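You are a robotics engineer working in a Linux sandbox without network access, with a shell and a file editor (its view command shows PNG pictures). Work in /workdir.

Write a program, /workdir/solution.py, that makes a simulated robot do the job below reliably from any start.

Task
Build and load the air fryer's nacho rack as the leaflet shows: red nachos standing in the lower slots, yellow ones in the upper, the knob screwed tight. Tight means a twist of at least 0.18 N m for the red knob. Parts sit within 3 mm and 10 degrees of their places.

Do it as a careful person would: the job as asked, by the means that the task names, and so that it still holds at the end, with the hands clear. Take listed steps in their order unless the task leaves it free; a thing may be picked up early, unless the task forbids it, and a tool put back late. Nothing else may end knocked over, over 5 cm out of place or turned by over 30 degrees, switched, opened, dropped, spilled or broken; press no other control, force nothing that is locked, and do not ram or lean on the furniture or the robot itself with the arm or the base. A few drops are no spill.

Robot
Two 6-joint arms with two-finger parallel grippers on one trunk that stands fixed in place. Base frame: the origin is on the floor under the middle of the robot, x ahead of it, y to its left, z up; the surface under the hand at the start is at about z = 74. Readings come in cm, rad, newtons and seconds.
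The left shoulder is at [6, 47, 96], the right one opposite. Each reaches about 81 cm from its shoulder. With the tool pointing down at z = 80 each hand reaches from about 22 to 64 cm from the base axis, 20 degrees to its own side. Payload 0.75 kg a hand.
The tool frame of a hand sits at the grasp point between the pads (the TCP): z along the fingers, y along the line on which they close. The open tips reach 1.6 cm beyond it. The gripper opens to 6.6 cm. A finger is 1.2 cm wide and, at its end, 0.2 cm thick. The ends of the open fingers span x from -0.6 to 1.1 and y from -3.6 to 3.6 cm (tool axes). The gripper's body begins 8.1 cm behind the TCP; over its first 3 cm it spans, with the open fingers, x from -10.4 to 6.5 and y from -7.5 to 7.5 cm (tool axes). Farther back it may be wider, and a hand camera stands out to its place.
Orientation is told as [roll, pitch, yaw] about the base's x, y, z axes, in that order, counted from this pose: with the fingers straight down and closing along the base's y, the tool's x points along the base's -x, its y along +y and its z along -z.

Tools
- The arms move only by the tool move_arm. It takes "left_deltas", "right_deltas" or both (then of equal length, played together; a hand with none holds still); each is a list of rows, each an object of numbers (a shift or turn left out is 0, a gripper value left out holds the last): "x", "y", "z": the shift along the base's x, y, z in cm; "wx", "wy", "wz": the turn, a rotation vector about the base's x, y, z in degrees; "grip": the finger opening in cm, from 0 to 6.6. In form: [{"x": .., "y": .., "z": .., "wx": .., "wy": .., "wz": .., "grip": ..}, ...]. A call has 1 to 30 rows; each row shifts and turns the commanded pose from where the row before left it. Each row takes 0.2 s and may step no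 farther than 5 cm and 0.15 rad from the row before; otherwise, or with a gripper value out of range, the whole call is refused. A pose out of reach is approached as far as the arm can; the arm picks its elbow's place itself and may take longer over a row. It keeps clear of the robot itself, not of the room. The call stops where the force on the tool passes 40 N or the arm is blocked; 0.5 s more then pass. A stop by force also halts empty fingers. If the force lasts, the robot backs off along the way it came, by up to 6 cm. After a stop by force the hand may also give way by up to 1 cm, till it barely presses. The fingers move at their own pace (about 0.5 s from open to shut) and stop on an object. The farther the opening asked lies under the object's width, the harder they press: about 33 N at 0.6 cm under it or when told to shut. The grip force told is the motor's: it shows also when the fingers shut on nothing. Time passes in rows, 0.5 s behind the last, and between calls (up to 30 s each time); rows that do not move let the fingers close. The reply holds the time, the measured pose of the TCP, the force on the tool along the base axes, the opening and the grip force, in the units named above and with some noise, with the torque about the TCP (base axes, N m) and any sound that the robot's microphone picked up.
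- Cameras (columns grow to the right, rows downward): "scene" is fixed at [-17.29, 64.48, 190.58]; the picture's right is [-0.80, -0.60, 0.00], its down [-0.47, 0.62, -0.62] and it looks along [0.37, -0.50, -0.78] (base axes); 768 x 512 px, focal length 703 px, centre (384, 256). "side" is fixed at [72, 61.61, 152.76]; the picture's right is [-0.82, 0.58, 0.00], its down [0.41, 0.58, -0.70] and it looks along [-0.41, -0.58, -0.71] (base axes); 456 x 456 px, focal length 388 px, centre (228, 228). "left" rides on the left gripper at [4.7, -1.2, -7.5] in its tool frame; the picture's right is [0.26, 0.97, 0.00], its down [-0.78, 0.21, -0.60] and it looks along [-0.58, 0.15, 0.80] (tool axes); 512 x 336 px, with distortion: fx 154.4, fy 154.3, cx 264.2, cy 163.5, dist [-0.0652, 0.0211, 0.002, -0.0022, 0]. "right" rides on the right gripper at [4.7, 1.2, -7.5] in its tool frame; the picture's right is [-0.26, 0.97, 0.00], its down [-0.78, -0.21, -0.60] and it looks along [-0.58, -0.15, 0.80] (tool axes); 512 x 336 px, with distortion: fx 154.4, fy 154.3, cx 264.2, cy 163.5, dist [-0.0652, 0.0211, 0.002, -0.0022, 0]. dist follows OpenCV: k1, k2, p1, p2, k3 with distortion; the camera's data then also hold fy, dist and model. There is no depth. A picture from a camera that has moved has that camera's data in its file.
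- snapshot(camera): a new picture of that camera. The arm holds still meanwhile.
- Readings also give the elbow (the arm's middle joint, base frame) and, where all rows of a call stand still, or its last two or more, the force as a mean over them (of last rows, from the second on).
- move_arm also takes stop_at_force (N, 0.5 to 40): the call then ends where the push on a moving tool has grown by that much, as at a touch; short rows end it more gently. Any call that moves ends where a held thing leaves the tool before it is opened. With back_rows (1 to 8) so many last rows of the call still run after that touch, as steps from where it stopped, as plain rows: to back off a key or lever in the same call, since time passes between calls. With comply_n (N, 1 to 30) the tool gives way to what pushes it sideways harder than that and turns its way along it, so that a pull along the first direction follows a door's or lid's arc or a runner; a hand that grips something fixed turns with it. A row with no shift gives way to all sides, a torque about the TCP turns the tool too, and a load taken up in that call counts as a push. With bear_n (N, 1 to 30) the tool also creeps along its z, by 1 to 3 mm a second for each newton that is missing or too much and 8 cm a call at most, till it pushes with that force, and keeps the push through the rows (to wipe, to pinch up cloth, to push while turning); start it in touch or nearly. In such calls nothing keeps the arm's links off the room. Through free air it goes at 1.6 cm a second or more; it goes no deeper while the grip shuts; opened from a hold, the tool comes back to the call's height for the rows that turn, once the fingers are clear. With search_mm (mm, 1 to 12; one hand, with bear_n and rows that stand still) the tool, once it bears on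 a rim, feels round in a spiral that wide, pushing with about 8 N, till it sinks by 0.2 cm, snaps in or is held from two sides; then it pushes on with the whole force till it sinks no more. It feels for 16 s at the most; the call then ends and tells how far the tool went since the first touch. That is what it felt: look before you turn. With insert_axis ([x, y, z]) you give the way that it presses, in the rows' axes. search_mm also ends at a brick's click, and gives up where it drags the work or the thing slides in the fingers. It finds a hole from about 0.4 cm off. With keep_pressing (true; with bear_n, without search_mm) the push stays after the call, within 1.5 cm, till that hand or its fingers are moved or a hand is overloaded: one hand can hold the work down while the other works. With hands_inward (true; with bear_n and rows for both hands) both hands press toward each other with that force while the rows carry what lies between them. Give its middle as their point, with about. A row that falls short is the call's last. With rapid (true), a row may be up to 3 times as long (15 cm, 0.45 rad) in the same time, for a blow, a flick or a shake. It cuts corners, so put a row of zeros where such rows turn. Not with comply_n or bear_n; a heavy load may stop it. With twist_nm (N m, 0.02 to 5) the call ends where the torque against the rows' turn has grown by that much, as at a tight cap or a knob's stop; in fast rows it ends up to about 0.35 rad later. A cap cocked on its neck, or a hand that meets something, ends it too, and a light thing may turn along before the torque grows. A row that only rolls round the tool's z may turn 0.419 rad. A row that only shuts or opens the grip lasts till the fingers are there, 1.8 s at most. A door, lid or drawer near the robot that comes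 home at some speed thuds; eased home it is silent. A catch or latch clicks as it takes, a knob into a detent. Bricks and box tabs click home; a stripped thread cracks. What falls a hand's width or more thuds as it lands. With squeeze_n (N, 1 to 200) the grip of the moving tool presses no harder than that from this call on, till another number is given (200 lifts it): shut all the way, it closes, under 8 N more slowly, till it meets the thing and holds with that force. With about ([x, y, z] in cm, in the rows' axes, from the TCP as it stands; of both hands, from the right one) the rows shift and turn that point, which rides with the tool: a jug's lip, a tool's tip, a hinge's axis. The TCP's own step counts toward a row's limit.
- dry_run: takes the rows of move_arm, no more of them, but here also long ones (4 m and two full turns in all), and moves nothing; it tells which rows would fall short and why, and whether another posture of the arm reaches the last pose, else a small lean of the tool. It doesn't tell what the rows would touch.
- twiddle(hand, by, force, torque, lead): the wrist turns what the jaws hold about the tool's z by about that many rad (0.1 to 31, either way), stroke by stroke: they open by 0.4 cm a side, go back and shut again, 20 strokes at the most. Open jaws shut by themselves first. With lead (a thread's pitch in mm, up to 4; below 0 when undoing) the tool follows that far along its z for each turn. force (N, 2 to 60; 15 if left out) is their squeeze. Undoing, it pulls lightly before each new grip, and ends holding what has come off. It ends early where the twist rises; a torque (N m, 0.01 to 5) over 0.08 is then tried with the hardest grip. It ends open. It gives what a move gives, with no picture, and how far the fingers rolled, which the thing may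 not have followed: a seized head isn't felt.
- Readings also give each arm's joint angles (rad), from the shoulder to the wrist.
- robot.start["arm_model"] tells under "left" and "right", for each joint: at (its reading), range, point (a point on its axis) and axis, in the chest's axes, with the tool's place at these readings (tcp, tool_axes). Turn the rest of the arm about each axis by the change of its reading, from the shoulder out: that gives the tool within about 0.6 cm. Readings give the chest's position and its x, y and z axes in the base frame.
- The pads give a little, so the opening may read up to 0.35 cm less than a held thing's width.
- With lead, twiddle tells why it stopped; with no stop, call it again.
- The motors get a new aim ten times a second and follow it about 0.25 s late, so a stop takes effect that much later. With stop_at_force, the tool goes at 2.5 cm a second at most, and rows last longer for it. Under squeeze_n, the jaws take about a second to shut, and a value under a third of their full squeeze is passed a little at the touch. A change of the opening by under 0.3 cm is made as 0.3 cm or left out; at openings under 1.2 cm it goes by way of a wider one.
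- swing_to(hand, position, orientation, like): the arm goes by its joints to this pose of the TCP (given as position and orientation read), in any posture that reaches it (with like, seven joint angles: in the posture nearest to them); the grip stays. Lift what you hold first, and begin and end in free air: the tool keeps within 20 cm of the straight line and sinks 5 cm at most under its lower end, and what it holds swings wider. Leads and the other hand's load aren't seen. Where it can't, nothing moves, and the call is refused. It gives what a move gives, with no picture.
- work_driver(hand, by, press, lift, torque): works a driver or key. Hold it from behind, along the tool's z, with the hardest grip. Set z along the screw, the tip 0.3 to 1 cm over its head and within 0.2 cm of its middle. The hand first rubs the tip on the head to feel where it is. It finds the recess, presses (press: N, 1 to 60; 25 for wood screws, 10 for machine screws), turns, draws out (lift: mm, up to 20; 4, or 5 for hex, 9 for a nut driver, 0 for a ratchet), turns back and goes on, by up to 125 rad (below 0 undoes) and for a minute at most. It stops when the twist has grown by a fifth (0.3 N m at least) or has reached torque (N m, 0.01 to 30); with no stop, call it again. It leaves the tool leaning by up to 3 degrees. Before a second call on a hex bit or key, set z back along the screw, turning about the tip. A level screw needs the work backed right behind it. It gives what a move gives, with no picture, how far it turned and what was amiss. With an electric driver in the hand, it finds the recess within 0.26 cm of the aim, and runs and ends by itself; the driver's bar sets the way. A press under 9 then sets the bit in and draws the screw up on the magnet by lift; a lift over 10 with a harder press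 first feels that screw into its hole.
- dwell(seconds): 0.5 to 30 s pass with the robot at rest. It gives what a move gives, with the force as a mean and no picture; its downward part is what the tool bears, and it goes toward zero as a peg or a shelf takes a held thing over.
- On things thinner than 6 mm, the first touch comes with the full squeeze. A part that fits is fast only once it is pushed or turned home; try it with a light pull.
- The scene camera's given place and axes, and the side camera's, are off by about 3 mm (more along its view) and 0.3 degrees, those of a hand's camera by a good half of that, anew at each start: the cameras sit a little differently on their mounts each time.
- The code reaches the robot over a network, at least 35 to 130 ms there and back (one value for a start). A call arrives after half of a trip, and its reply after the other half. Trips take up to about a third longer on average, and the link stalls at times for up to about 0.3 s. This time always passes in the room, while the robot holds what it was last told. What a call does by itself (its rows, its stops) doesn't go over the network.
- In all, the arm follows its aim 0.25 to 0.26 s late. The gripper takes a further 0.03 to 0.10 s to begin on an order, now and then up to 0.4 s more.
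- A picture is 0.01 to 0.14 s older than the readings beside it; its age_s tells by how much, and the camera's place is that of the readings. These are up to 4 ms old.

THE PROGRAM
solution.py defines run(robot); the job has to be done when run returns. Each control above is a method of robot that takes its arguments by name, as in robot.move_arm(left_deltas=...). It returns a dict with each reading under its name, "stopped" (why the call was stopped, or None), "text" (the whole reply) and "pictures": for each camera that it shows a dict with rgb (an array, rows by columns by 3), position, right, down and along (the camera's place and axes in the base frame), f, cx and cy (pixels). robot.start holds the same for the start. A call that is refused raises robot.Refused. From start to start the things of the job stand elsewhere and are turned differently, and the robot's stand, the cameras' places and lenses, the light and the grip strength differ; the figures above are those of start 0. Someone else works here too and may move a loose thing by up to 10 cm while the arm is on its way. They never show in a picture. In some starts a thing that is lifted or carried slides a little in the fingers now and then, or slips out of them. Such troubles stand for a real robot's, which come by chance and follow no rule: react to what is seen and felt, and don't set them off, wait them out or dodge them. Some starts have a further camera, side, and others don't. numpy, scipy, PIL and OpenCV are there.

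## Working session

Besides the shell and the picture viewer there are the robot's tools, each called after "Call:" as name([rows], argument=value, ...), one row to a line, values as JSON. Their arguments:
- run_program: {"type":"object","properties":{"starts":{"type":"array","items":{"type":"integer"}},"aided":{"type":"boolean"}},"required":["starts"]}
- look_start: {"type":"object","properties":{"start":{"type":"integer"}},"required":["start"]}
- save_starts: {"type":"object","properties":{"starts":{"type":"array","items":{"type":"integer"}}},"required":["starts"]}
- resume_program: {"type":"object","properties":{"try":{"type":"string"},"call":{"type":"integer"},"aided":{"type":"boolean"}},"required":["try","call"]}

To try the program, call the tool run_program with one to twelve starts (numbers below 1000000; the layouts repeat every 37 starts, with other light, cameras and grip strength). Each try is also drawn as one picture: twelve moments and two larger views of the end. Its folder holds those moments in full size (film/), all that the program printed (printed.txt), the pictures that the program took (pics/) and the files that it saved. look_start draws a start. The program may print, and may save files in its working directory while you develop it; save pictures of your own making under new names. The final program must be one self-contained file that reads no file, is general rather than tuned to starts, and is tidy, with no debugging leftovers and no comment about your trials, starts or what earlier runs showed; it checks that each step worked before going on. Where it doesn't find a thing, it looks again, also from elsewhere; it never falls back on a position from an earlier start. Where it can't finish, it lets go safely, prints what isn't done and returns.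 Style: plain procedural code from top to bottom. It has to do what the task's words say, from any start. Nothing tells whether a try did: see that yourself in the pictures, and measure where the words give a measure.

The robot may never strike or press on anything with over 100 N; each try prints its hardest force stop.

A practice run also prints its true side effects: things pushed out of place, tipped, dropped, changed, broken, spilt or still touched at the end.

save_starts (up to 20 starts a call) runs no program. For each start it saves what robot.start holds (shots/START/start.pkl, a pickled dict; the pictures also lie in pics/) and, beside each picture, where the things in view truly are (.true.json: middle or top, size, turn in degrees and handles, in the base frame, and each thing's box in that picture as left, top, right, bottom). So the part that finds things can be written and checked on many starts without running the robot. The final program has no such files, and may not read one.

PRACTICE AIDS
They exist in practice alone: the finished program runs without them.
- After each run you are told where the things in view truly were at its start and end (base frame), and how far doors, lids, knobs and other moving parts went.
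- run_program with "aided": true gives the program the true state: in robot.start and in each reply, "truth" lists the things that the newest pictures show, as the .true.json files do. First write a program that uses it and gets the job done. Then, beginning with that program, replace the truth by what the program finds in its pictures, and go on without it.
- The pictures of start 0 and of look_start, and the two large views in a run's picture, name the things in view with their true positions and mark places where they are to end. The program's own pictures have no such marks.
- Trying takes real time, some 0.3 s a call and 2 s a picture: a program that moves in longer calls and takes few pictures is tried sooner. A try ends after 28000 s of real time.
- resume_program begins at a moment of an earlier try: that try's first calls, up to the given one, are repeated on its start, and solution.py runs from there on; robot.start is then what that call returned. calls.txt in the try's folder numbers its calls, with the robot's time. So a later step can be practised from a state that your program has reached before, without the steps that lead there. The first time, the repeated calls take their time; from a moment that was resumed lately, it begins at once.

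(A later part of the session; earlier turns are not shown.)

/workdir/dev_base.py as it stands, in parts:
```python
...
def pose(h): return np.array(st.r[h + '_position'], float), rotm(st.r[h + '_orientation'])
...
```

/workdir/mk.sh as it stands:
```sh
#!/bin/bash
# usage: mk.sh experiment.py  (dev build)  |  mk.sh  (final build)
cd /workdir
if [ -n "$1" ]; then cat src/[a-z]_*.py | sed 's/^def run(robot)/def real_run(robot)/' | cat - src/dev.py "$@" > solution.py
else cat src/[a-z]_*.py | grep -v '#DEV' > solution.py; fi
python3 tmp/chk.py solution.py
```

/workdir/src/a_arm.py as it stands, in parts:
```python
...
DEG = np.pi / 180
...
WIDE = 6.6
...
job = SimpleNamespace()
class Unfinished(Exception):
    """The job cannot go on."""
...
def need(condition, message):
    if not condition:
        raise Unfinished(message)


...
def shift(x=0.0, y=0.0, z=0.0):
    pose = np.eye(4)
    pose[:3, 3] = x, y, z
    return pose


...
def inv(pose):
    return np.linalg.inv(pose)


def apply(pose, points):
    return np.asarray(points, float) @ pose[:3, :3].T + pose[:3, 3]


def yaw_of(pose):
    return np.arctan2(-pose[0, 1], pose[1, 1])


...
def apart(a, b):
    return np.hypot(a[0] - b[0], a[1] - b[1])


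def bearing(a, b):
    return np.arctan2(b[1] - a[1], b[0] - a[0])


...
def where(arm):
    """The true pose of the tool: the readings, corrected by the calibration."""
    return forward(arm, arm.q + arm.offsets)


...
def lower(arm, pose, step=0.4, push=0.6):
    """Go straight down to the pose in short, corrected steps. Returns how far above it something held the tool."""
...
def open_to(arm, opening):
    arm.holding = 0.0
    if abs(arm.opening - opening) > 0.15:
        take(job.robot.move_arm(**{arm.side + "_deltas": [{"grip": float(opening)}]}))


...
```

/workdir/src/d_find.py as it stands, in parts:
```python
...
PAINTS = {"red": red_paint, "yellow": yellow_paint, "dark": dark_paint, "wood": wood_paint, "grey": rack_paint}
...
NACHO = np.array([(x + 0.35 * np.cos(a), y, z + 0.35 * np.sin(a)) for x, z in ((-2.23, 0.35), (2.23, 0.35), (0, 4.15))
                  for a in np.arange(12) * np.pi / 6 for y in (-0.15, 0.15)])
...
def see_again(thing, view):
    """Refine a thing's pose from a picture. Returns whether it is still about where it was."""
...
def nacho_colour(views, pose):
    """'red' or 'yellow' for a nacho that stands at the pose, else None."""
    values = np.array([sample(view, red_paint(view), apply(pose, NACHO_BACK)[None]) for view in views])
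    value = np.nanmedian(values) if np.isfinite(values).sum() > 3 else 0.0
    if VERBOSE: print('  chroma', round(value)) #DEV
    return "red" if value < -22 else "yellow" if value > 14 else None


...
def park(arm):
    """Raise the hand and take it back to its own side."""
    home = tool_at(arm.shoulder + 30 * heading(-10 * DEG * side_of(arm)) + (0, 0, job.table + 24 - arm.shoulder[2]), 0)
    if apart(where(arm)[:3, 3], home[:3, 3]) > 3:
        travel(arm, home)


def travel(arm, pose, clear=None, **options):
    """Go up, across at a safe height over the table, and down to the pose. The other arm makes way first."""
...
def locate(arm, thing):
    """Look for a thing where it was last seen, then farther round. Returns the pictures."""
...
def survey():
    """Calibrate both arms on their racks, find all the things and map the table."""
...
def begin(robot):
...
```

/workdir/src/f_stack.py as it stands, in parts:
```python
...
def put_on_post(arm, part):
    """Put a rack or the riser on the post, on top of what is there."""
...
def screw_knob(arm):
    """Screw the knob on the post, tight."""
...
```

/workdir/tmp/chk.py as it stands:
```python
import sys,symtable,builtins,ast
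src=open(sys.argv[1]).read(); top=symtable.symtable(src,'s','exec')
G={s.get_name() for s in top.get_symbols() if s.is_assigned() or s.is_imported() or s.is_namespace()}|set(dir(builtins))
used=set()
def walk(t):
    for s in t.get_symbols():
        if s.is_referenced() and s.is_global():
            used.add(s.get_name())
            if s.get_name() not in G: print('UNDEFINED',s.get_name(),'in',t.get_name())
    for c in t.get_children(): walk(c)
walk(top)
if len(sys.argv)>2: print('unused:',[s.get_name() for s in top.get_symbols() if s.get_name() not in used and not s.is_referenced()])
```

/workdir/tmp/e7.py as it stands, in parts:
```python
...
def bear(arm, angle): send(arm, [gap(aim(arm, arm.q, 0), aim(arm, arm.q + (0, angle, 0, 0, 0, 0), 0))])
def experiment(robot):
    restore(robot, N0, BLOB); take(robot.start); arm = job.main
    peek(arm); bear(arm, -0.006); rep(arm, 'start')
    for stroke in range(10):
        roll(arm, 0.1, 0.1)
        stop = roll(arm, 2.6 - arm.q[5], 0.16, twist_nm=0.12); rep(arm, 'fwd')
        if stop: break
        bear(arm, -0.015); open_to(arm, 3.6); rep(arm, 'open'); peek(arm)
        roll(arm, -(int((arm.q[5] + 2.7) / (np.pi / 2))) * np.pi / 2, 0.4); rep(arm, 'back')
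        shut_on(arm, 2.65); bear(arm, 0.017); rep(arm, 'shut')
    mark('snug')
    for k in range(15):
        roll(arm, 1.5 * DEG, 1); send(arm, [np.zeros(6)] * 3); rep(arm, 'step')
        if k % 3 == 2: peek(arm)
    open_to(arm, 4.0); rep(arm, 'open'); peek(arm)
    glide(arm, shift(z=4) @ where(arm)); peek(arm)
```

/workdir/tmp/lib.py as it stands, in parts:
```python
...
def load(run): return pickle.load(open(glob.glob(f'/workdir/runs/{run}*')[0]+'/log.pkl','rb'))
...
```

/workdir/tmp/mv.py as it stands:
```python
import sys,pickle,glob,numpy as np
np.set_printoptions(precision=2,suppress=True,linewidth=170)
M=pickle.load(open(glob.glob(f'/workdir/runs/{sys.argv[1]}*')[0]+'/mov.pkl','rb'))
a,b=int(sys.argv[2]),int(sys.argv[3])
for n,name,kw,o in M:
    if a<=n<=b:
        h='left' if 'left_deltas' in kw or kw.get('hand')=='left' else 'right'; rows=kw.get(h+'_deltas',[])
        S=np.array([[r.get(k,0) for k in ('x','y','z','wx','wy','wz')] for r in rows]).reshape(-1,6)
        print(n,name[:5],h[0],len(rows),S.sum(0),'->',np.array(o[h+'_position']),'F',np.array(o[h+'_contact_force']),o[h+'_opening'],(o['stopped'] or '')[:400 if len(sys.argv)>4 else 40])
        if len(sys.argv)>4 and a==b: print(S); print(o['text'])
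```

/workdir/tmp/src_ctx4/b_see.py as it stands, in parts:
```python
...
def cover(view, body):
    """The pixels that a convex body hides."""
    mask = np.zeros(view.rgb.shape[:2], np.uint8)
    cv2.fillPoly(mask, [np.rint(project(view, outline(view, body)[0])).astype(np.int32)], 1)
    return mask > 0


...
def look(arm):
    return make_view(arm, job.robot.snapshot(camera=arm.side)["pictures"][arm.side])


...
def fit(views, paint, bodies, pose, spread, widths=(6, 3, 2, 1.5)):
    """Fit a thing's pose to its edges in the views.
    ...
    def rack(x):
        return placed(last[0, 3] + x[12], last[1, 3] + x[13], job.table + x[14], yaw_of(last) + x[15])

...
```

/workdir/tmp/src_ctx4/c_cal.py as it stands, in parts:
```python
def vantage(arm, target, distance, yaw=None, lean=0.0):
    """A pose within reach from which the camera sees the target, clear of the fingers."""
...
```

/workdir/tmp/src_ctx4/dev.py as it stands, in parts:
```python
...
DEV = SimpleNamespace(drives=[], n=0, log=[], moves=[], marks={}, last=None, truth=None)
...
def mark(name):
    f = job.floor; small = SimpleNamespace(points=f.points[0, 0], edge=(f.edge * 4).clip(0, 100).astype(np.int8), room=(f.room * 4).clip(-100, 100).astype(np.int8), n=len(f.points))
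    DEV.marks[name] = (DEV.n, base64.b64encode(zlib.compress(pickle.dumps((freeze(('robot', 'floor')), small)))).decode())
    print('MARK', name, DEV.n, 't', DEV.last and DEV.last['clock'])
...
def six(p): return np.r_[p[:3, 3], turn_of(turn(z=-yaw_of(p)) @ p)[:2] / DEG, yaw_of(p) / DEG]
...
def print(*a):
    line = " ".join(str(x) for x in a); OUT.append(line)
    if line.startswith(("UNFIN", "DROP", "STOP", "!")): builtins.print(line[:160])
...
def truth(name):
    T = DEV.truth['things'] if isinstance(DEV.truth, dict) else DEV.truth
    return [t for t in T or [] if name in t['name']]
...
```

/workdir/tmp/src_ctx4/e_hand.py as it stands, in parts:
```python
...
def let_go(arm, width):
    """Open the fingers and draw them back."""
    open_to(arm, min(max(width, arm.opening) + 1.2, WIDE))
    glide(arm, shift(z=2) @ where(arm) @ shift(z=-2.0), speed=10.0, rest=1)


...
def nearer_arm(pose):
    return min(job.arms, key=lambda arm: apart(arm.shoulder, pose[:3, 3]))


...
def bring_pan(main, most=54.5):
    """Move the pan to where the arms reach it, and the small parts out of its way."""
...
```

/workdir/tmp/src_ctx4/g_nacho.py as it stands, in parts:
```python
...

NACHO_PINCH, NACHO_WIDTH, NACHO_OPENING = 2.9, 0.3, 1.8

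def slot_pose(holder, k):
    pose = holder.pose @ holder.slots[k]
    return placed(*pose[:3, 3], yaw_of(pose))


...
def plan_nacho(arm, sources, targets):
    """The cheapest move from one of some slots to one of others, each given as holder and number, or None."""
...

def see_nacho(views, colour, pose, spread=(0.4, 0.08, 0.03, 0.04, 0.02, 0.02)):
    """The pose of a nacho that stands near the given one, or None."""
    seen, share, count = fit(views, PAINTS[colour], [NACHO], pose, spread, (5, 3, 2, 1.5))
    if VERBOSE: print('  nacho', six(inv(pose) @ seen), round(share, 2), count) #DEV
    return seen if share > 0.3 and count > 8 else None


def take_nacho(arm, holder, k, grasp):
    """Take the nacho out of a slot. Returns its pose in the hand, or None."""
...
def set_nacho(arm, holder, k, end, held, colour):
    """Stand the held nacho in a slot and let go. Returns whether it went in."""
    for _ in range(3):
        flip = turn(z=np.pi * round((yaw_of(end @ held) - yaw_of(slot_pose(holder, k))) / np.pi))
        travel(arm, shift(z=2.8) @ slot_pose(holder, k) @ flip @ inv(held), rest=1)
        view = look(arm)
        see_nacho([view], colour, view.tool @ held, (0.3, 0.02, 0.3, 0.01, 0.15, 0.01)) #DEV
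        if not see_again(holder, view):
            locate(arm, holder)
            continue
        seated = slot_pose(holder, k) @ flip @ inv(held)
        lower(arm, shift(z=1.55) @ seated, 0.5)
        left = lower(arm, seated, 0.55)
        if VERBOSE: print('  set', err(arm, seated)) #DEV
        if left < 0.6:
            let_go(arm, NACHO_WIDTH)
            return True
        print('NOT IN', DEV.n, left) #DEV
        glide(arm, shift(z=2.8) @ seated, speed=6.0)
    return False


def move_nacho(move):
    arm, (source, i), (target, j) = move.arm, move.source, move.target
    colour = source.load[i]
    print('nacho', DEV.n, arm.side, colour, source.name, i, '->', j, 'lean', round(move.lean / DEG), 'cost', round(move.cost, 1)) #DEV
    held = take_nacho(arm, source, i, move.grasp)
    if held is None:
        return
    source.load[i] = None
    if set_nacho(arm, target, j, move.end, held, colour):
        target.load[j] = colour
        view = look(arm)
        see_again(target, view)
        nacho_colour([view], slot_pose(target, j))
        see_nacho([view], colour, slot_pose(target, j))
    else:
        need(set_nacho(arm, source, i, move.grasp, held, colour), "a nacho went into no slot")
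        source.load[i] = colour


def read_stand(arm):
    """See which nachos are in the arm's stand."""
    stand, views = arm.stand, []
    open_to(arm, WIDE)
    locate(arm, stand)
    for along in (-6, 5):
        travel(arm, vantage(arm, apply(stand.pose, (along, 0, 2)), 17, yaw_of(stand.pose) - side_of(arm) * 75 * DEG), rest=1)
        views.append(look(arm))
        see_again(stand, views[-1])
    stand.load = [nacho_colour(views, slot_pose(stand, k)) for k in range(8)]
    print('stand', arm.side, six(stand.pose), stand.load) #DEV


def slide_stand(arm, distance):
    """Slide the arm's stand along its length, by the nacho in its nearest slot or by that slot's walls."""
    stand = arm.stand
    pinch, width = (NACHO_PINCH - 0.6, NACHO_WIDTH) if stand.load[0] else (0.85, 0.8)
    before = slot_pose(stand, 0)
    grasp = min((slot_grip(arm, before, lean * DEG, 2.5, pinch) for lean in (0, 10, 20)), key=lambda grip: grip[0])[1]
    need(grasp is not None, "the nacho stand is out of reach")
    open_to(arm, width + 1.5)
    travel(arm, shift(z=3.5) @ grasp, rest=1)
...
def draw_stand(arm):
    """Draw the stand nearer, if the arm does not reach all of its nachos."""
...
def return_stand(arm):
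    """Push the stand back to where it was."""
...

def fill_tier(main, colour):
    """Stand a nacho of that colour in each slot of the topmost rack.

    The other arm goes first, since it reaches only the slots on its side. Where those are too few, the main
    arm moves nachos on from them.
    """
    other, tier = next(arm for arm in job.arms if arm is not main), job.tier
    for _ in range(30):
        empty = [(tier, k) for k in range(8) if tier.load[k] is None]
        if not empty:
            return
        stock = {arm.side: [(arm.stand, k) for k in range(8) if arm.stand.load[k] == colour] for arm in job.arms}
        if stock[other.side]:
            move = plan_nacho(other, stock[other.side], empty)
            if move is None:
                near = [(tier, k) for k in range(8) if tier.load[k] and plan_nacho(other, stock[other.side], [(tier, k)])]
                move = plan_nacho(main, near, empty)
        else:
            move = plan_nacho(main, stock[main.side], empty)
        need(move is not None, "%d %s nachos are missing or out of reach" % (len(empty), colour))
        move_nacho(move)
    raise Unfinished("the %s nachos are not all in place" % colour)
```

```bash
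cd /workdir && python3 - <<'E'
def sub(path, old, new, n=1):
    s=open(path).read(); assert s.count(old)>=1, (path, old); open(path,'w').write(s.replace(old,new,n))
g='src/g_nacho.py'
sub(g,'''def see_nacho(views, colour, pose, spread=(0.4, 0.08, 0.03, 0.04, 0.02, 0.02)):
    """The pose of a nacho that stands near the given one, or None."""
    seen, share, count = fit(views, PAINTS[colour], [NACHO], pose, spread, (5, 3, 2, 1.5))
''','''def see_nacho(views, colour, pose, others=(), spread=(0.4, 0.08, 0.03, 0.04, 0.02, 0.02)):
    """The pose of a nacho that stands near the given one, or None. Edges in front of the others are not used."""
    def paint(view):
        image = PAINTS[colour](view)
        for other in others:
            image[cover(view, apply(other, NACHO))] = np.nan
        return image

    seen, share, count = fit(views, paint, [NACHO], pose, spread, (5, 3, 2, 1.5))
''')
sub(g,"view.tool @ held, (0.3,","view.tool @ held, (), (0.3,")
s=open(g).read()
old=s[s.index("def move_nacho(move):"):s.index("def read_stand(arm):")]
new='''def move_nacho(move):
    arm, (source, i), (target, j) = move.arm, move.source, move.target
    colour = source.load[i]
    print('nacho', DEV.n, arm.side, colour, source.name, i, '->', j, 'lean', round(move.lean / DEG), 'cost', round(move.cost, 1)) #DEV
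    try:
        held = take_nacho(arm, source, i, move.grasp)
        if held is None:
            return
        source.load[i] = None
        if set_nacho(arm, target, j, move.end, held, colour):
            target.load[j] = colour
            view = look(arm); see_again(target, view); see_nacho([view], colour, slot_pose(target, j)) #DEV
        else:
            need(set_nacho(arm, source, i, move.grasp, held, colour), "a nacho went into no slot")
            source.load[i] = colour
    except Dropped:
        source.load[i] = None
        look(arm); mark('drop%d' % DEV.n) #DEV


def inspect_tier(arm):
    """See which nachos stand in the topmost rack. Returns how far each is off its place along its slot."""
    tier, views = job.tier, []
    open_to(arm, WIDE)
    locate(arm, tier)
    for aside in (-65, 0, 65):
        middle = apply(tier.pose, (0, 0, 2.2))
        travel(arm, vantage(arm, middle, 19, bearing(arm.shoulder, middle) + aside * DEG, 30 * DEG), rest=1)
        view = look(arm)
        if see_again(tier, view):
            view.pose = inv(tier.pose) @ view.pose
            views.append(view)
    if not views:
        return [np.inf] * 8
    tier.load = [nacho_colour(views, slot) for slot in tier.slots]
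    offsets = []
    for slot, colour in zip(tier.slots, tier.load):
        others = [other for other, there in zip(tier.slots, tier.load) if there and other is not slot]
        seen = see_nacho(views, colour, slot, others) if colour else slot
        offsets.append(np.inf if seen is None else apart(seen[:3, 3], slot[:3, 3]))
        print('  slot', colour, None if seen is None else six(inv(slot) @ seen)) #DEV
    print('inspect', DEV.n, len(views), np.array(offsets), true_radii()) #DEV
    return offsets


'''
s=s.replace(old,new)
s=s[:s.index("def fill_tier(")]+'''def next_move(main, colour):
    """The next move that brings a nacho of that colour into an empty slot of the topmost rack, or None.

    The other arm goes first, since it reaches only the slots on its side. Where those are too few, the main
    arm moves nachos on from them.
    """
    other, tier = next(arm for arm in job.arms if arm is not main), job.tier
    empty = [(tier, k) for k in range(8) if tier.load[k] is None]
    stock = {arm.side: [(arm.stand, k) for k in range(8) if arm.stand.load[k] == colour] for arm in job.arms}
    if not stock[other.side]:
        return plan_nacho(main, stock[main.side], empty)
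    near = [(tier, k) for k in range(8) if tier.load[k] and plan_nacho(other, stock[other.side], [(tier, k)])]
    return plan_nacho(other, stock[other.side], empty) or plan_nacho(main, near, empty)


def fill_tier(main, colour):
    """Stand a nacho of that colour in each slot of the topmost rack, and set anew those that are off their places."""
    tier = job.tier
    for _ in range(5):
        for _ in range(30):
            move = next_move(main, colour)
            if move is None:
                break
            move_nacho(move)
        offsets = inspect_tier(main)
        if max(offsets) < NACHO_PLAY and tier.load == [colour] * 8:
            return
        if max(offsets) < NACHO_PLAY and not next_move(main, colour): return print('! MISSING', tier.load) #DEV
        for k in range(8):
            move = plan_nacho(main, [(tier, k)], [(tier, k)]) if offsets[k] >= NACHO_PLAY and tier.load[k] else None
            if move is not None:
                move_nacho(move)
    return print('! NOT IN PLACE', colour) #DEV
    raise Unfinished("the %s nachos are not all in place" % colour)


'''
s=s.replace("NACHO_PINCH, NACHO_WIDTH, NACHO_OPENING = 2.9, 0.3, 1.8","NACHO_PINCH, NACHO_WIDTH, NACHO_OPENING, NACHO_PLAY = 2.9, 0.3, 1.8, 0.19")
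open(g,'w').write(s)
open('src/h_run.py','w').write('''# ---------------------------------------------------------------- the job

def withdraw():
    """Let go of whatever is still held, and take both hands away."""
    for arm in job.arms:
        if arm.holding:
            lower(arm, shift(z=job.table + 2 - where(arm)[2, 3]) @ where(arm), 1.0)
            let_go(arm, arm.opening)
        park(arm)


def run(robot):
    to_do = ["pan", "lower rack", "riser", "red nachos", "upper rack", "knob", "yellow nachos", "stands back in place"]

    def done():
        print("done:", to_do.pop(0))
        mark(str(8 - len(to_do))) #DEV

    begin(robot)
    try:
        survey()
        main = nearer_arm(job.knob.pose)
        other = next(arm for arm in job.arms if arm is not main)
        job.main = main; mark('survey') #DEV
        bring_pan(main)
        done()
        put_on_post(main, main.rack)
        bring_pan(main)
        done()
        put_on_post(nearer_arm(job.riser.pose), job.riser)
        done()
        for arm in job.arms:
            draw_stand(arm)
        fill_tier(main, "red")
        done()
        if apart(other.shoulder, job.pan.pose[:3, 3]) > 64:
            bring_pan(other, 61.0)
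        put_on_post(other, other.rack)
        bring_pan(main)
        done()
        screw_knob(main)
        done()
        fill_tier(main, "yellow")
        done()
        for arm in job.arms:
            return_stand(arm)
        done()
    except (Unfinished, robot.Refused) as trouble:
        print("UNFINISHED", trouble, DEV.n) #DEV
        print("Not done: %s; %s." % (", ".join(to_do), trouble))
    withdraw()
''')
s=open('src/dev.py').read()
s+='''def true_radii():
    R = truth('rack'); N = truth('nacho')
    if not R: return ''
    top = max(R, key=lambda t: t['centre'][2]) if job.tier.foot > 5 else min(R, key=lambda t: apart(t['centre'], job.tier.pose[:3, 3]))
    out = [None] * 8
    for t in N:
        if apart(t['centre'], top['centre']) < 9 and 0 < t['centre'][2] - top['centre'][2] < 3:
            out[int(round((bearing(top['centre'], t['centre']) - yaw_of(job.tier.pose)) / (45 * DEG))) % 8] = round(float(apart(t['centre'], top['centre'])) - 5.3, 2)
    return out
'''
open('src/dev.py','w').write(s)
open('tmp/full.py','w').write('''def experiment(robot):
    global VERBOSE
    VERBOSE = True
    try: real_run(robot)
    except Exception:
        import traceback; print('! CRASH', DEV.n); print(traceback.format_exc())
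''')
E
./mk.sh tmp/full.py
```

```text
(no output)
```

Call:
run_program(starts=[1,6,16,22], aided=true)

```text
start 1: the program ran to its end; ended at 1491 s after 1009 calls; force stops 0; side effects: none; picture: runs/031_start1/film.png
truly, at the start (base frame, cm): black drip pan middle [47.0, -3.0, 79.1], turned -90.0 degrees; round slotted rack middle [38.2, 16.5, 75.0], turned -78.0 degrees; round slotted rack middle [37.5, -22.8, 75.0], turned -80.0 degrees; black riser middle [57.1, 20.0, 75.8], turned 27.0 degrees; red chilli nacho middle [39.2, 38.4, 77.5], turned -106.0 degrees; red chilli nacho middle [45.1, 36.7, 77.5], turned -106.0 degrees; red chilli nacho middle [48.1, 35.9, 77.5], turned -106.0 degrees; red chilli nacho middle [57.1, 33.4, 77.5], turned -106.0 degrees; red chilli nacho middle [36.4, -40.8, 77.5], turned -82.0 degrees; red chilli nacho middle [45.6, -39.5, 77.5], turned -82.0 degrees; red chilli nacho middle [48.7, -39.0, 77.5], turned -82.0 degrees; red chilli nacho middle [54.8, -38.2, 77.5], turned -82.0 degrees; yellow corn nacho middle [42.1, 37.5, 77.5], turned -106.0 degrees; yellow corn nacho middle [51.1, 35.1, 77.5], turned -106.0 degrees; yellow corn nacho middle [54.1, 34.2, 77.5], turned -106.0 degrees; yellow corn nacho middle [60.1, 32.6, 77.5], turned -106.0 degrees
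truly, at the end (base frame, cm): black drip pan middle [33.9, -2.0, 79.1], turned -141.0 degrees; round slotted rack middle [33.9, -2.0, 81.8], turned -141.0 degrees; round slotted rack middle [33.9, -2.0, 76.1], turned -44.0 degrees; black riser middle [33.9, -2.0, 79.0], turned 0.0 degrees; red chilli nacho middle [30.0, 1.8, 77.7], turned 136.0 degrees; red chilli nacho middle [37.6, 1.9, 77.7], turned -134.0 degrees; red chilli nacho middle [33.8, 3.3, 77.7], turned 91.0 degrees; red chilli nacho middle [28.7, -2.1, 77.7], turned -179.0 degrees; red chilli nacho middle [30.1, -5.7, 77.7], turned -134.0 degrees; red chilli nacho middle [34.3, -7.2, 77.7], turned -89.0 degrees; red chilli nacho middle [39.3, -1.8, 77.7], turned -179.0 degrees; red chilli nacho middle [37.8, -5.6, 77.7], turned -43.0 degrees; yellow corn nacho middle [30.7, 2.0, 83.4], turned 129.0 degrees; yellow corn nacho middle [34.4, 3.2, 83.4], turned 84.0 degrees; yellow corn nacho middle [28.7, -1.5, 83.4], turned 174.0 degrees; yellow corn nacho middle [38.0, 1.2, 83.4], turned 39.0 degrees
STOPPED 80 stopped in row 7 (right hand): the held thing left the tool; the commanded pose is now the measured one 1.0832289566827638
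DROPPED 80 1.08 [40.19 -2.92 82.63]
STOPPED 749 stopped in row 19 (right hand): the torque grew by the amount asked; the commanded pose is now the measured one 1.0132981663366436

start 6: the program ran to its end; ended at 1433 s after 1016 calls; force stops 0; side effects: none; picture: runs/031_start6/film.png
truly, at the start (base frame, cm): black drip pan middle [57.0, 2.0, 79.1], turned -90.0 degrees; round slotted rack middle [49.8, 22.8, 75.0], turned -85.0 degrees; round slotted rack middle [47.5, -17.5, 75.0], turned -78.0 degrees; black riser middle [65.5, 14.7, 75.8], turned -154.0 degrees; red chilli nacho middle [51.7, 39.2, 77.5], turned -93.0 degrees; red chilli nacho middle [57.9, 38.8, 77.5], turned -93.0 degrees; red chilli nacho middle [60.9, 38.6, 77.5], turned -93.0 degrees; red chilli nacho middle [70.2, 38.1, 77.5], turned -93.0 degrees; red chilli nacho middle [40.5, -36.2, 77.5], turned -84.0 degrees; red chilli nacho middle [49.8, -35.2, 77.5], turned -84.0 degrees; red chilli nacho middle [52.8, -34.9, 77.5], turned -84.0 degrees; red chilli nacho middle [59.0, -34.3, 77.5], turned -84.0 degrees; yellow corn nacho middle [54.8, 39.0, 77.5], turned -93.0 degrees; yellow corn nacho middle [64.0, 38.4, 77.5], turned -93.0 degrees; yellow corn nacho middle [67.1, 38.2, 77.5], turned -93.0 degrees; yellow corn nacho middle [73.3, 37.9, 77.5], turned -93.0 degrees
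truly, at the end (base frame, cm): black drip pan middle [39.3, 3.7, 79.1], turned -144.0 degrees; round slotted rack middle [39.3, 3.7, 76.1], turned -143.0 degrees; round slotted rack middle [39.2, 3.7, 81.8], turned -55.0 degrees; black riser middle [39.3, 3.7, 79.0], turned -180.0 degrees; red chilli nacho middle [36.2, 7.8, 77.7], turned -53.0 degrees; red chilli nacho middle [39.7, 9.0, 77.7], turned -98.0 degrees; red chilli nacho middle [44.2, 3.1, 77.7], turned -8.0 degrees; red chilli nacho middle [42.1, -0.4, 77.7], turned -53.0 degrees; red chilli nacho middle [35.1, 0.9, 77.7], turned -143.0 degrees; red chilli nacho middle [38.6, -1.5, 77.7], turned -98.0 degrees; red chilli nacho middle [34.4, 4.3, 77.7], turned 172.0 degrees; red chilli nacho middle [43.2, 6.8, 77.7], turned -143.0 degrees; yellow corn nacho middle [36.0, 8.1, 83.4], turned -54.0 degrees; yellow corn nacho middle [40.1, 8.8, 83.4], turned -100.0 degrees; yellow corn nacho middle [43.5, 6.8, 83.4], turned 35.0 degrees; yellow corn nacho middle [44.5, 2.8, 83.4], turned -9.0 degrees
STOPPED 60 stopped in row 4 (left hand): the held thing left the tool; the commanded pose is now the measured one 0.8921967139091574
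DROPPED 60 0.99 [54.62  3.18 82.8 ]
STOPPED 77 stopped in row 8 (left hand): the held thing left the tool; the commanded pose is now the measured one 1.1456400959044797
DROPPED 77 1.04 [49.21  3.17 82.72]
STOPPED 92 stopped in row 11 (left hand): the held thing left the tool; the commanded pose is now the measured one 1.372333720334463
DROPPED 92 1.05 [42.01  3.82 83.  ]
STOPPED 750 stopped in row 14 (left hand): the torque grew by the amount asked; the commanded pose is now the measured one 0.9127369066778287

start 16: the program ran to its end; ended at 861 s after 614 calls; force stops 0; side effects: none; picture: runs/031_start16/film.png
truly, at the start (base frame, cm): black drip pan middle [62.0, 7.0, 79.1], turned -90.0 degrees; round slotted rack middle [53.3, 28.4, 75.0], turned -91.0 degrees; round slotted rack middle [53.2, -13.0, 75.0], turned -85.0 degrees; black riser middle [49.5, 2.2, 75.8], turned 97.0 degrees; red chilli nacho middle [53.8, 47.3, 77.5], turned -102.0 degrees; red chilli nacho middle [59.9, 46.0, 77.5], turned -102.0 degrees; red chilli nacho middle [62.9, 45.3, 77.5], turned -102.0 degrees; red chilli nacho middle [72.0, 43.3, 77.5], turned -102.0 degrees; red chilli nacho middle [49.8, -31.1, 77.5], turned -83.0 degrees; red chilli nacho middle [59.1, -30.0, 77.5], turned -83.0 degrees; red chilli nacho middle [62.2, -29.6, 77.5], turned -83.0 degrees; red chilli nacho middle [68.3, -28.9, 77.5], turned -83.0 degrees; yellow corn nacho middle [56.8, 46.7, 77.5], turned -102.0 degrees; yellow corn nacho middle [65.9, 44.6, 77.5], turned -102.0 degrees; yellow corn nacho middle [68.9, 44.0, 77.5], turned -102.0 degrees; yellow corn nacho middle [75.0, 42.6, 77.5], turned -102.0 degrees
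truly, at the end (base frame, cm): black drip pan middle [45.1, 4.1, 79.1], turned -161.0 degrees; round slotted rack middle [45.1, 4.1, 76.1], turned -68.0 degrees; round slotted rack middle [53.2, -13.0, 75.0], turned -85.0 degrees; black riser middle [45.2, 4.1, 79.0], turned 143.0 degrees; red chilli nacho middle [40.1, 2.1, 77.7], turned -158.0 degrees; red chilli nacho middle [47.1, 8.9, 77.7], turned -113.0 degrees; red chilli nacho middle [50.1, 6.2, 77.7], turned -158.0 degrees; red chilli nacho middle [50.0, 2.3, 77.7], turned 157.0 degrees; red chilli nacho middle [40.4, 6.4, 77.7], turned -23.0 degrees; red chilli nacho middle [47.2, -0.7, 77.7], turned -67.0 degrees; red chilli nacho middle [43.1, 9.1, 77.7], turned -68.0 degrees; red chilli nacho middle [43.1, -0.7, 77.7], turned -113.0 degrees; yellow corn nacho middle [44.4, 49.4, 77.5], turned -102.0 degrees; yellow corn nacho middle [53.7, 47.4, 77.5], turned -102.0 degrees; yellow corn nacho middle [56.8, 46.7, 77.5], turned -102.0 degrees; yellow corn nacho middle [62.9, 45.4, 77.5], turned -102.0 degrees
UNFINISHED the pan's post was not found 613

start 22: the program ran to its end; ended at 1660 s after 1172 calls; force stops 0; side effects: none; picture: runs/031_start22/film.png
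truly, at the start (base frame, cm): black drip pan middle [47.0, 7.0, 79.1], turned -90.0 degrees; round slotted rack middle [36.1, 26.8, 75.0], turned -81.0 degrees; round slotted rack middle [37.5, -12.5, 75.0], turned -78.0 degrees; black riser middle [33.6, 4.1, 75.8], turned -92.0 degrees; red chilli nacho middle [27.7, 46.7, 77.5], turned -97.0 degrees; red chilli nacho middle [33.8, 45.9, 77.5], turned -97.0 degrees; red chilli nacho middle [36.9, 45.5, 77.5], turned -97.0 degrees; red chilli nacho middle [46.1, 44.3, 77.5], turned -97.0 degrees; red chilli nacho middle [38.4, -28.6, 77.5], turned -102.0 degrees; red chilli nacho middle [47.5, -30.5, 77.5], turned -102.0 degrees; red chilli nacho middle [50.5, -31.1, 77.5], turned -102.0 degrees; red chilli nacho middle [56.6, -32.4, 77.5], turned -102.0 degrees; yellow corn nacho middle [30.7, 46.3, 77.5], turned -97.0 degrees; yellow corn nacho middle [40.0, 45.1, 77.5], turned -97.0 degrees; yellow corn nacho middle [43.0, 44.7, 77.5], turned -97.0 degrees; yellow corn nacho middle [49.2, 43.9, 77.5], turned -97.0 degrees
truly, at the end (base frame, cm): black drip pan middle [32.6, -0.6, 79.1], turned -53.0 degrees; round slotted rack middle [32.6, -0.7, 81.8], turned -146.0 degrees; round slotted rack middle [32.6, -0.7, 76.1], turned -55.0 degrees; black riser middle [32.6, -0.7, 79.0], turned -92.0 degrees; red chilli nacho middle [35.3, -5.1, 77.7], turned 125.0 degrees; red chilli nacho middle [29.5, 3.5, 77.7], turned 125.0 degrees; red chilli nacho middle [31.4, -5.9, 77.7], turned 80.0 degrees; red chilli nacho middle [33.5, 4.4, 77.7], turned 80.0 degrees; red chilli nacho middle [28.3, -3.7, 77.7], turned -145.0 degrees; red chilli nacho middle [37.7, -1.6, 77.7], turned 170.0 degrees; red chilli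 nacho middle [27.3, -0.1, 77.7], turned 170.0 degrees; red chilli nacho middle [36.7, 2.3, 77.7], turned -144.0 degrees; yellow corn nacho middle [29.8, 3.6, 83.4], turned 124.0 degrees; yellow corn nacho middle [33.6, 4.7, 83.4], turned 79.0 degrees; yellow corn nacho middle [27.4, 0.3, 83.4], turned 169.0 degrees; yellow corn nacho middle [28.2, -3.7, 83.4], turned 34.0 degrees
STOPPED 908 stopped in row 15 (right hand): the torque grew by the amount asked; the commanded pose is now the measured one 0.9218738164424991
```

```bash
cd /workdir
cat > tmp/sm.sh <<'E'
#!/bin/bash
# sm.sh RUN [pattern]
for d in /workdir/runs/$1*; do echo "== $(basename $d)"; grep -E "${2:-^(inspect|tighten|knob over|MISS|NOT IN|wiggle|DROP|UNFIN|POSTURE|!|carry|stand off|Not done|Trace)}" $d/out.txt | cut -c1-170; done
E
chmod +x tmp/sm.sh; tmp/sm.sh 031
```

```text
== 031_start1
carry knob right 0.3 [30.99 -2.4  77.2   0.    0.   57.19] [ 50.89 -19.45  77.2    0.     0.    27.19]
DROPPED 80 1.08 [40.19 -2.92 82.63]
inspect 404 3 [0.04 0.29 0.34 0.03 0.14 0.07 0.1  0.35] [-0.06, -0.39, -0.27, 0.02, 0.22, 0.0, 0.15, -0.4]
inspect 487 3 [ inf 0.25 0.11 0.11 0.12 0.08 0.04 0.07] [-0.06, -0.35, 0.12, 0.05, 0.18, -0.02, 0.04, 0.05]
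inspect 544 3 [0.09 0.06 0.1  0.07 0.1  0.06 0.07 0.09] [-0.16, -0.14, 0.12, -0.05, 0.18, -0.02, 0.04, 0.05]
wiggle 612 0.12 [ 1.3  1.   6.4  0.1 -0.2  0. ] [ 7.  11.7 16.3]
wiggle 613 0.2 [ 1.4  1.3  6.1  0.3 -0.2 -0.2] [-0.2 -1.6  6.3]
wiggle 614 0.3 [ 1.   1.1  6.1  0.2 -0.2 -0.5] [ 7.4 11.6 10.2]
tighten [-0.06  0.22  0.26  0.35] friction 0.04
knob over seat -0.2174710227246326
inspect 951 3 [0.05 0.36 0.13 0.24 0.13 0.14 0.02 0.13] [None, None, -0.1, -0.16, -0.18, -0.08, None, None]
inspect 1008 3 [0.03 0.02 0.16 0.05 0.13 0.15 0.02 0.14] [None, None, -0.1, -0.08, -0.18, -0.08, None, None]
stand off by 1.032932095303316
stand off by 0.6524698510721976
== 031_start16
carry riser left 14.4 [ 49.57   2.81  77.47   0.   -14.   -50.  ] [ 41.19  35.88  77.47  -0.   -14.   -10.  ]
carry knob left 0.0 [ 43.66   4.61  77.2    0.     0.   -48.93] [46.23 40.64 77.2   0.    0.   -8.93]
wiggle 145 0.12 [ 0.1 -0.7  6.7 -0.2 -0.2 -0.1] [-9.6  6.2  9.4]
inspect 478 3 [0.21 0.11 0.13 0.23 0.12 0.04 0.07 0.11] [-0.07, -0.04, 0.12, 0.18, 0.13, -0.02, -0.07, -0.04]
inspect 535 3 [0.05 0.11 0.1  0.11 0.13 0.03 0.08 0.12] [0.08, -0.14, 0.13, 0.03, 0.17, 0.0, -0.04, -0.08]
MISSED 572 0.95 2.46 [ 0.3 -2.5 -3.2 -0.8  0.7 -0.3]
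UNFINISHED the pan's post was not found 613
Not done: upper rack, knob, yellow nachos, stands back in place; the pan's post was not found.
== 031_start22
carry riser left 0.4 [ 33.92   4.63  77.5    0.     0.   -60.  ] [ 49.92  24.81  77.5    0.     0.   -20.  ]
inspect 399 3 [0.08 0.21 0.18 0.26 0.17 0.21 0.34 0.05] [-0.06, 0.19, 0.16, -0.2, -0.14, -0.22, -0.36, 0.08]
NOT IN 492 1.241803165422155
inspect 515 3 [0.15 0.08 0.19 0.25 0.21 0.08 0.3  0.34] [-0.14, -0.04, -0.14, -0.1, -0.14, -0.0, -0.33, -0.35]
inspect 621 3 [0.2  0.04 0.22 0.03 0.04 0.06 0.08 0.11] [-0.22, -0.04, -0.3, 0.06, -0.02, 0.16, -0.02, -0.02]
inspect 680 3 [0.15 0.05 0.05 0.06 0.06 0.07 0.08 0.13] [-0.14, -0.02, 0.0, 0.08, 0.0, 0.08, -0.06, -0.12]
tighten [0.06 0.3  0.3  0.34] friction 0.05
knob over seat -0.11189049926482575
inspect 1112 3 [0.11 0.03 0.12 0.17 0.14 0.32 0.28 0.05] [None, None, None, 0.19, -0.17, 0.23, -0.25, None]
inspect 1171 3 [0.13 0.05 0.17 0.18 0.16 0.04 0.03 0.04] [None, None, None, 0.19, -0.17, -0.0, 0.03, None]
stand off by 0.7775700472607419
stand off by 0.048476604006097546
== 031_start6
DROPPED 60 0.99 [54.62  3.18 82.8 ]
DROPPED 77 1.04 [49.21  3.17 82.72]
DROPPED 92 1.05 [42.01  3.82 83.  ]
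inspect 440 3 [0.05 0.05 0.07 0.03 0.17 0.23 0.12 0.05] [-0.07, 0.0, -0.07, 0.0, 0.15, -0.2, -0.14, 0.0]
inspect 472 3 [0.11 0.06 0.08 0.04  inf 0.07 0.14 0.05] [-0.05, 0.0, 0.02, 0.1, 0.22, -0.1, -0.19, 0.0]
inspect 502 3 [0.09 0.06 0.08 0.05 0.05 0.08 0.14 0.03] [-0.05, 0.0, -0.05, 0.1, 0.0, -0.1, -0.19, 0.0]
carry knob left 10.1 [ 61.84  22.7   77.18  -0.   -10.   -21.11] [ 54.68  26.73  77.18  -0.   -10.   -21.11]
tighten [-0.1   0.24  0.32  0.4 ] friction 0.05
knob over seat -0.22365866662969758
inspect 942 3 [0.04 0.16 0.19 0.08 0.08 0.04 0.22 0.3 ] [0.0, -0.12, 0.14, None, None, None, None, -0.12]
inspect 1001 2 [0.1  0.16 0.18 0.03 0.06 0.09 0.03 0.05] [0.0, -0.12, 0.14, None, None, None, None, 0.08]
stand off by 11.954820558239554
stand off by 0.6381406916181476
stand off by -0.502621860133317
```

View /workdir/runs/031_start6/film.png

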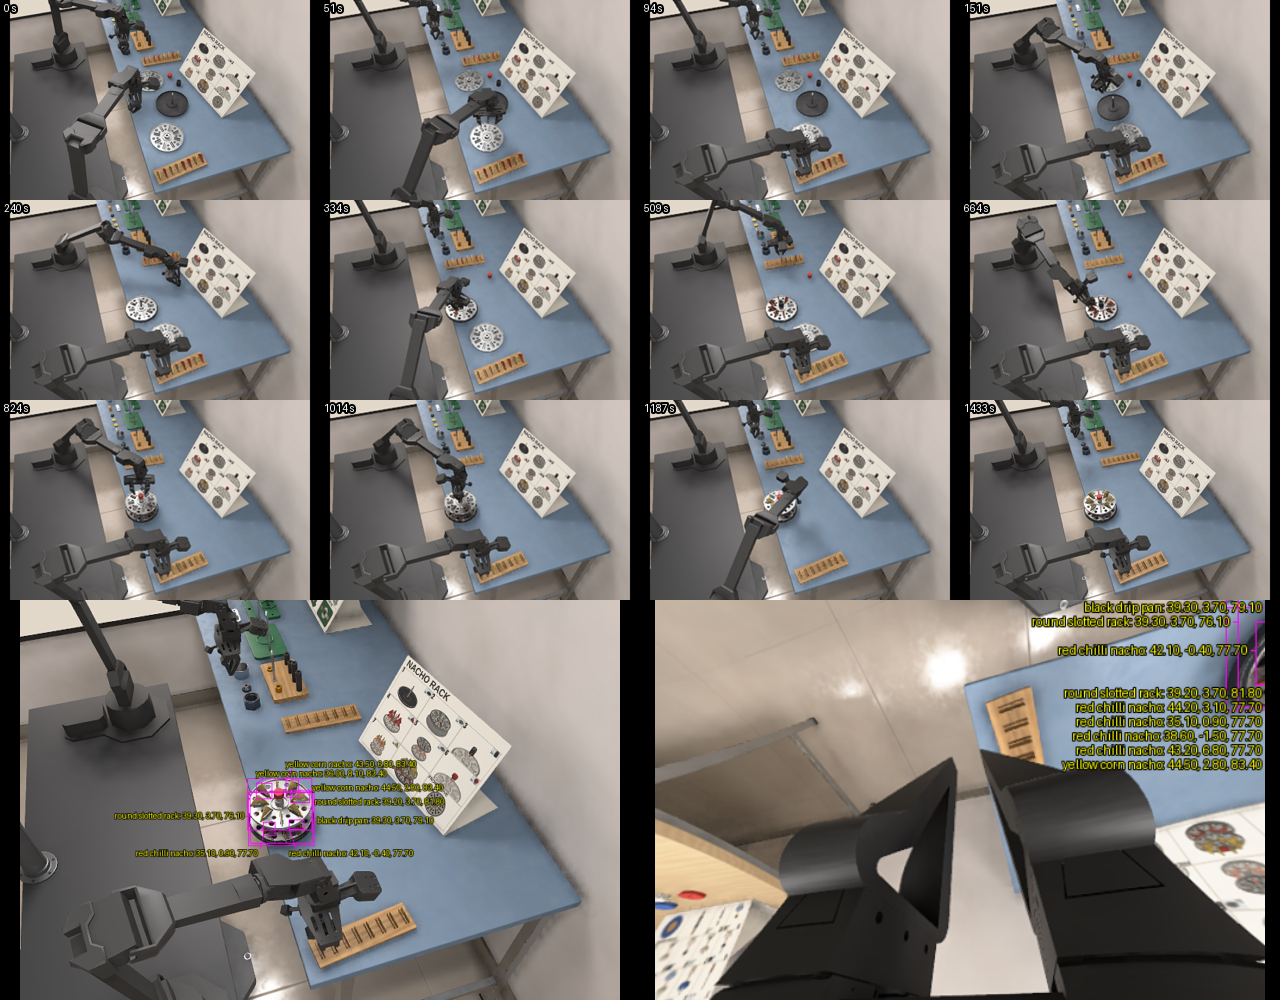

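```bash
cd /workdir && cat > tmp/ts.py <<'E'
import sys,pickle,glob,numpy as np
from types import SimpleNamespace
d=glob.glob(f'/workdir/runs/{sys.argv[1]}*start{sys.argv[2]}')[0]
L=pickle.load(open(d+'/log.pkl','rb')); last=None; a=int(sys.argv[3]) if len(sys.argv)>3 else 0; b=int(sys.argv[4]) if len(sys.argv)>4 else 9999
for e in L:
    T=e['truth']; T=T['things'] if isinstance(T,dict) else T
    if not T or not a<=e['n']<=b: continue
    pan=[t for t in T if 'pan' in t['name']]; R=[t for t in T if 'rack' in t['name'] and pan and np.hypot(*np.subtract(t['centre'],pan[0]['centre'])[:2])<1]
    if not R: continue
    R.sort(key=lambda t:t['centre'][2]); c=R[0]['centre']; out=[np.nan]*8
    for t in T:
        v=np.subtract(t['centre'],c)
        if 'red' in t['name'] and np.hypot(*v[:2])<8 and v[2]<2: out[int(round((np.degrees(np.arctan2(v[1],v[0]))-R[0]['yaw'])/45))%8]=np.hypot(*v[:2])-5.3
    out=np.array(out); rel=[(r['yaw']-pan[0]['yaw']+45)%90-45 for r in R]
    key=(out,rel)
    if last is None or np.nanmax(np.r_[0,abs(out-last[0])])>0.12 or len(rel)!=len(last[1]) or max(abs(np.subtract(rel,last[1])))>1.5 or e is L[-1]:
        print(e['n'],e['tag'][:45].ljust(45),pan[0]['centre'][:2],pan[0]['yaw'],rel,' '.join('%3d'%round(x*100) if x==x else '  .' for x in out)); last=key
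E
python3 tmp/ts.py 031 6; echo; python3 tmp/ts.py 031 1; python3 tmp/mv.py 031_start6 58 62 | cut -c1-200
```

```text
142 in_hand<try_on_post<put_on_post               [39.8, 3.6] -137.0 [0.0]   .   .   .   .   .   .   .   .
410 move_nacho<fill_tier<real_run                 [39.8, 3.6] -137.0 [2.0] -14   0   .   0   0   0  15 -20
493 move_nacho<fill_tier<real_run                 [39.8, 3.6] -137.0 [1.0] -19   0  -5   0  -5  10   0 -10
535 in_hand<try_on_post<put_on_post               [39.8, 3.6] -137.0 [1.0, 0.0] -19 -10 -13   0   2  10   0 -10
557 locate<put_on_post<real_run                   [39.9, 3.6] -137.0 [1.0, -2.0] -13   0  -5 -10 -13   0  -7   0
620 look_closely<regrip_knob<turn_knob            [40.0, 3.5] -139.0 [2.0, -1.0] -19   0   3   0  -4   1 -13 -20
639 look_closely<regrip_knob<turn_knob            [39.9, 3.6] -140.0 [1.0, -1.0] -18   2 -10  -9 -10   1  -6 -19
675 look_closely<regrip_knob<turn_knob            [39.7, 3.6] -141.0 [1.0, -1.0] -22  -8 -16 -28 -13   2  -5 -28
727 look_closely<regrip_knob<turn_knob            [39.5, 3.6] -142.0 [1.0, -1.0] -22   2 -22 -28 -26   1 -18 -38
742 look_closely<regrip_knob<turn_knob            [39.3, 3.7] -144.0 [1.0, -1.0] -25  -5 -39 -36 -32   2 -16 -26
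1015 locate<slide_stand<return_stand               [39.3, 3.7] -144.0 [1.0, -1.0] -25  -5 -34 -36 -32   2 -16 -36

128 in_hand<try_on_post<put_on_post               [33.3, -2.9] -135.0 [-2.0]   .   .   .   .   .   .   .   .
229 move_nacho<fill_tier<real_run                 [33.5, -2.9] -136.0 [1.0]   .   .   .   . -21   .   .   .
262 move_nacho<fill_tier<real_run                 [33.5, -2.9] -136.0 [2.0]   .   .   . -30 -35   .   .   .
395 move_nacho<fill_tier<real_run                 [33.5, -2.9] -136.0 [4.0]  15 -40  -6 -39 -27   2  22   0
417 set_nacho<move_nacho<fill_tier                [33.5, -2.9] -136.0 [6.0]   9 -37   0   . -26   2  16  -5
443 set_nacho<move_nacho<fill_tier                [33.5, -2.9] -136.0 [8.0]   4 -36  -6 -25   .   3  10  -2
478 move_nacho<fill_tier<real_run                 [33.5, -2.8] -136.0 [8.0]   4   5  -6 -35  12   5  18  -2
535 move_nacho<fill_tier<real_run                 [33.5, -2.8] -136.0 [8.0]   4   5 -16 -14  12  -5  18  -2
573 in_hand<try_on_post<put_on_post               [33.5, -2.8] -136.0 [8.0, -3.0]   4   5 -16  -5  12  -5  18  -2
592 locate<put_on_post<real_run                   [33.5, -2.9] -136.0 [8.0, 0.0]   4  16  -2  -5  10  -7   4 -12
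676 look_closely<regrip_knob<turn_knob            [33.8, -2.2] -139.0 [7.0, -1.0]  -6   2  -5   2  16   0  15  -8
740 look_closely<regrip_knob<turn_knob            [33.9, -2.2] -141.0 [7.0, 0.0]   1  10   1  10  15 -10   0 -18
1008 inspect_tier<fill_tier<real_run               [33.9, -2.0] -141.0 [7.0, 0.0]   1  10   8   0  15 -10   0  -8
58 move_ l 1 [-0.32  0.24 -0.84  0.59  0.57  0.31] -> [55.88  2.17 83.03] F [-7.9  7.7  2. ] 2.99 
59 move_ l 1 [0 0 0 0 0 0] -> [55.87  2.16 83.  ] F [ 3.3 -2.5  5.7] 0.99 
60 move_ l 18 [-17.41   0.91   1.82  -1.75  -0.03  -0.94] -> [54.5   2.34 83.13] F [-5.3  3.5 -0.3] 0.0 stopped in row 4 (left hand): the held t
61 move_ l 1 [0 0 0 0 0 0] -> [54.47  2.41 83.08] F [-9.   9.2 -1.1] 2.19 
62 move_ l 4 [-1.16  0.51  4.7  -0.51 -0.38 -0.16] -> [53.4   2.7  86.36] F [ 14.3 -14.2  -5.3] 2.19 
```

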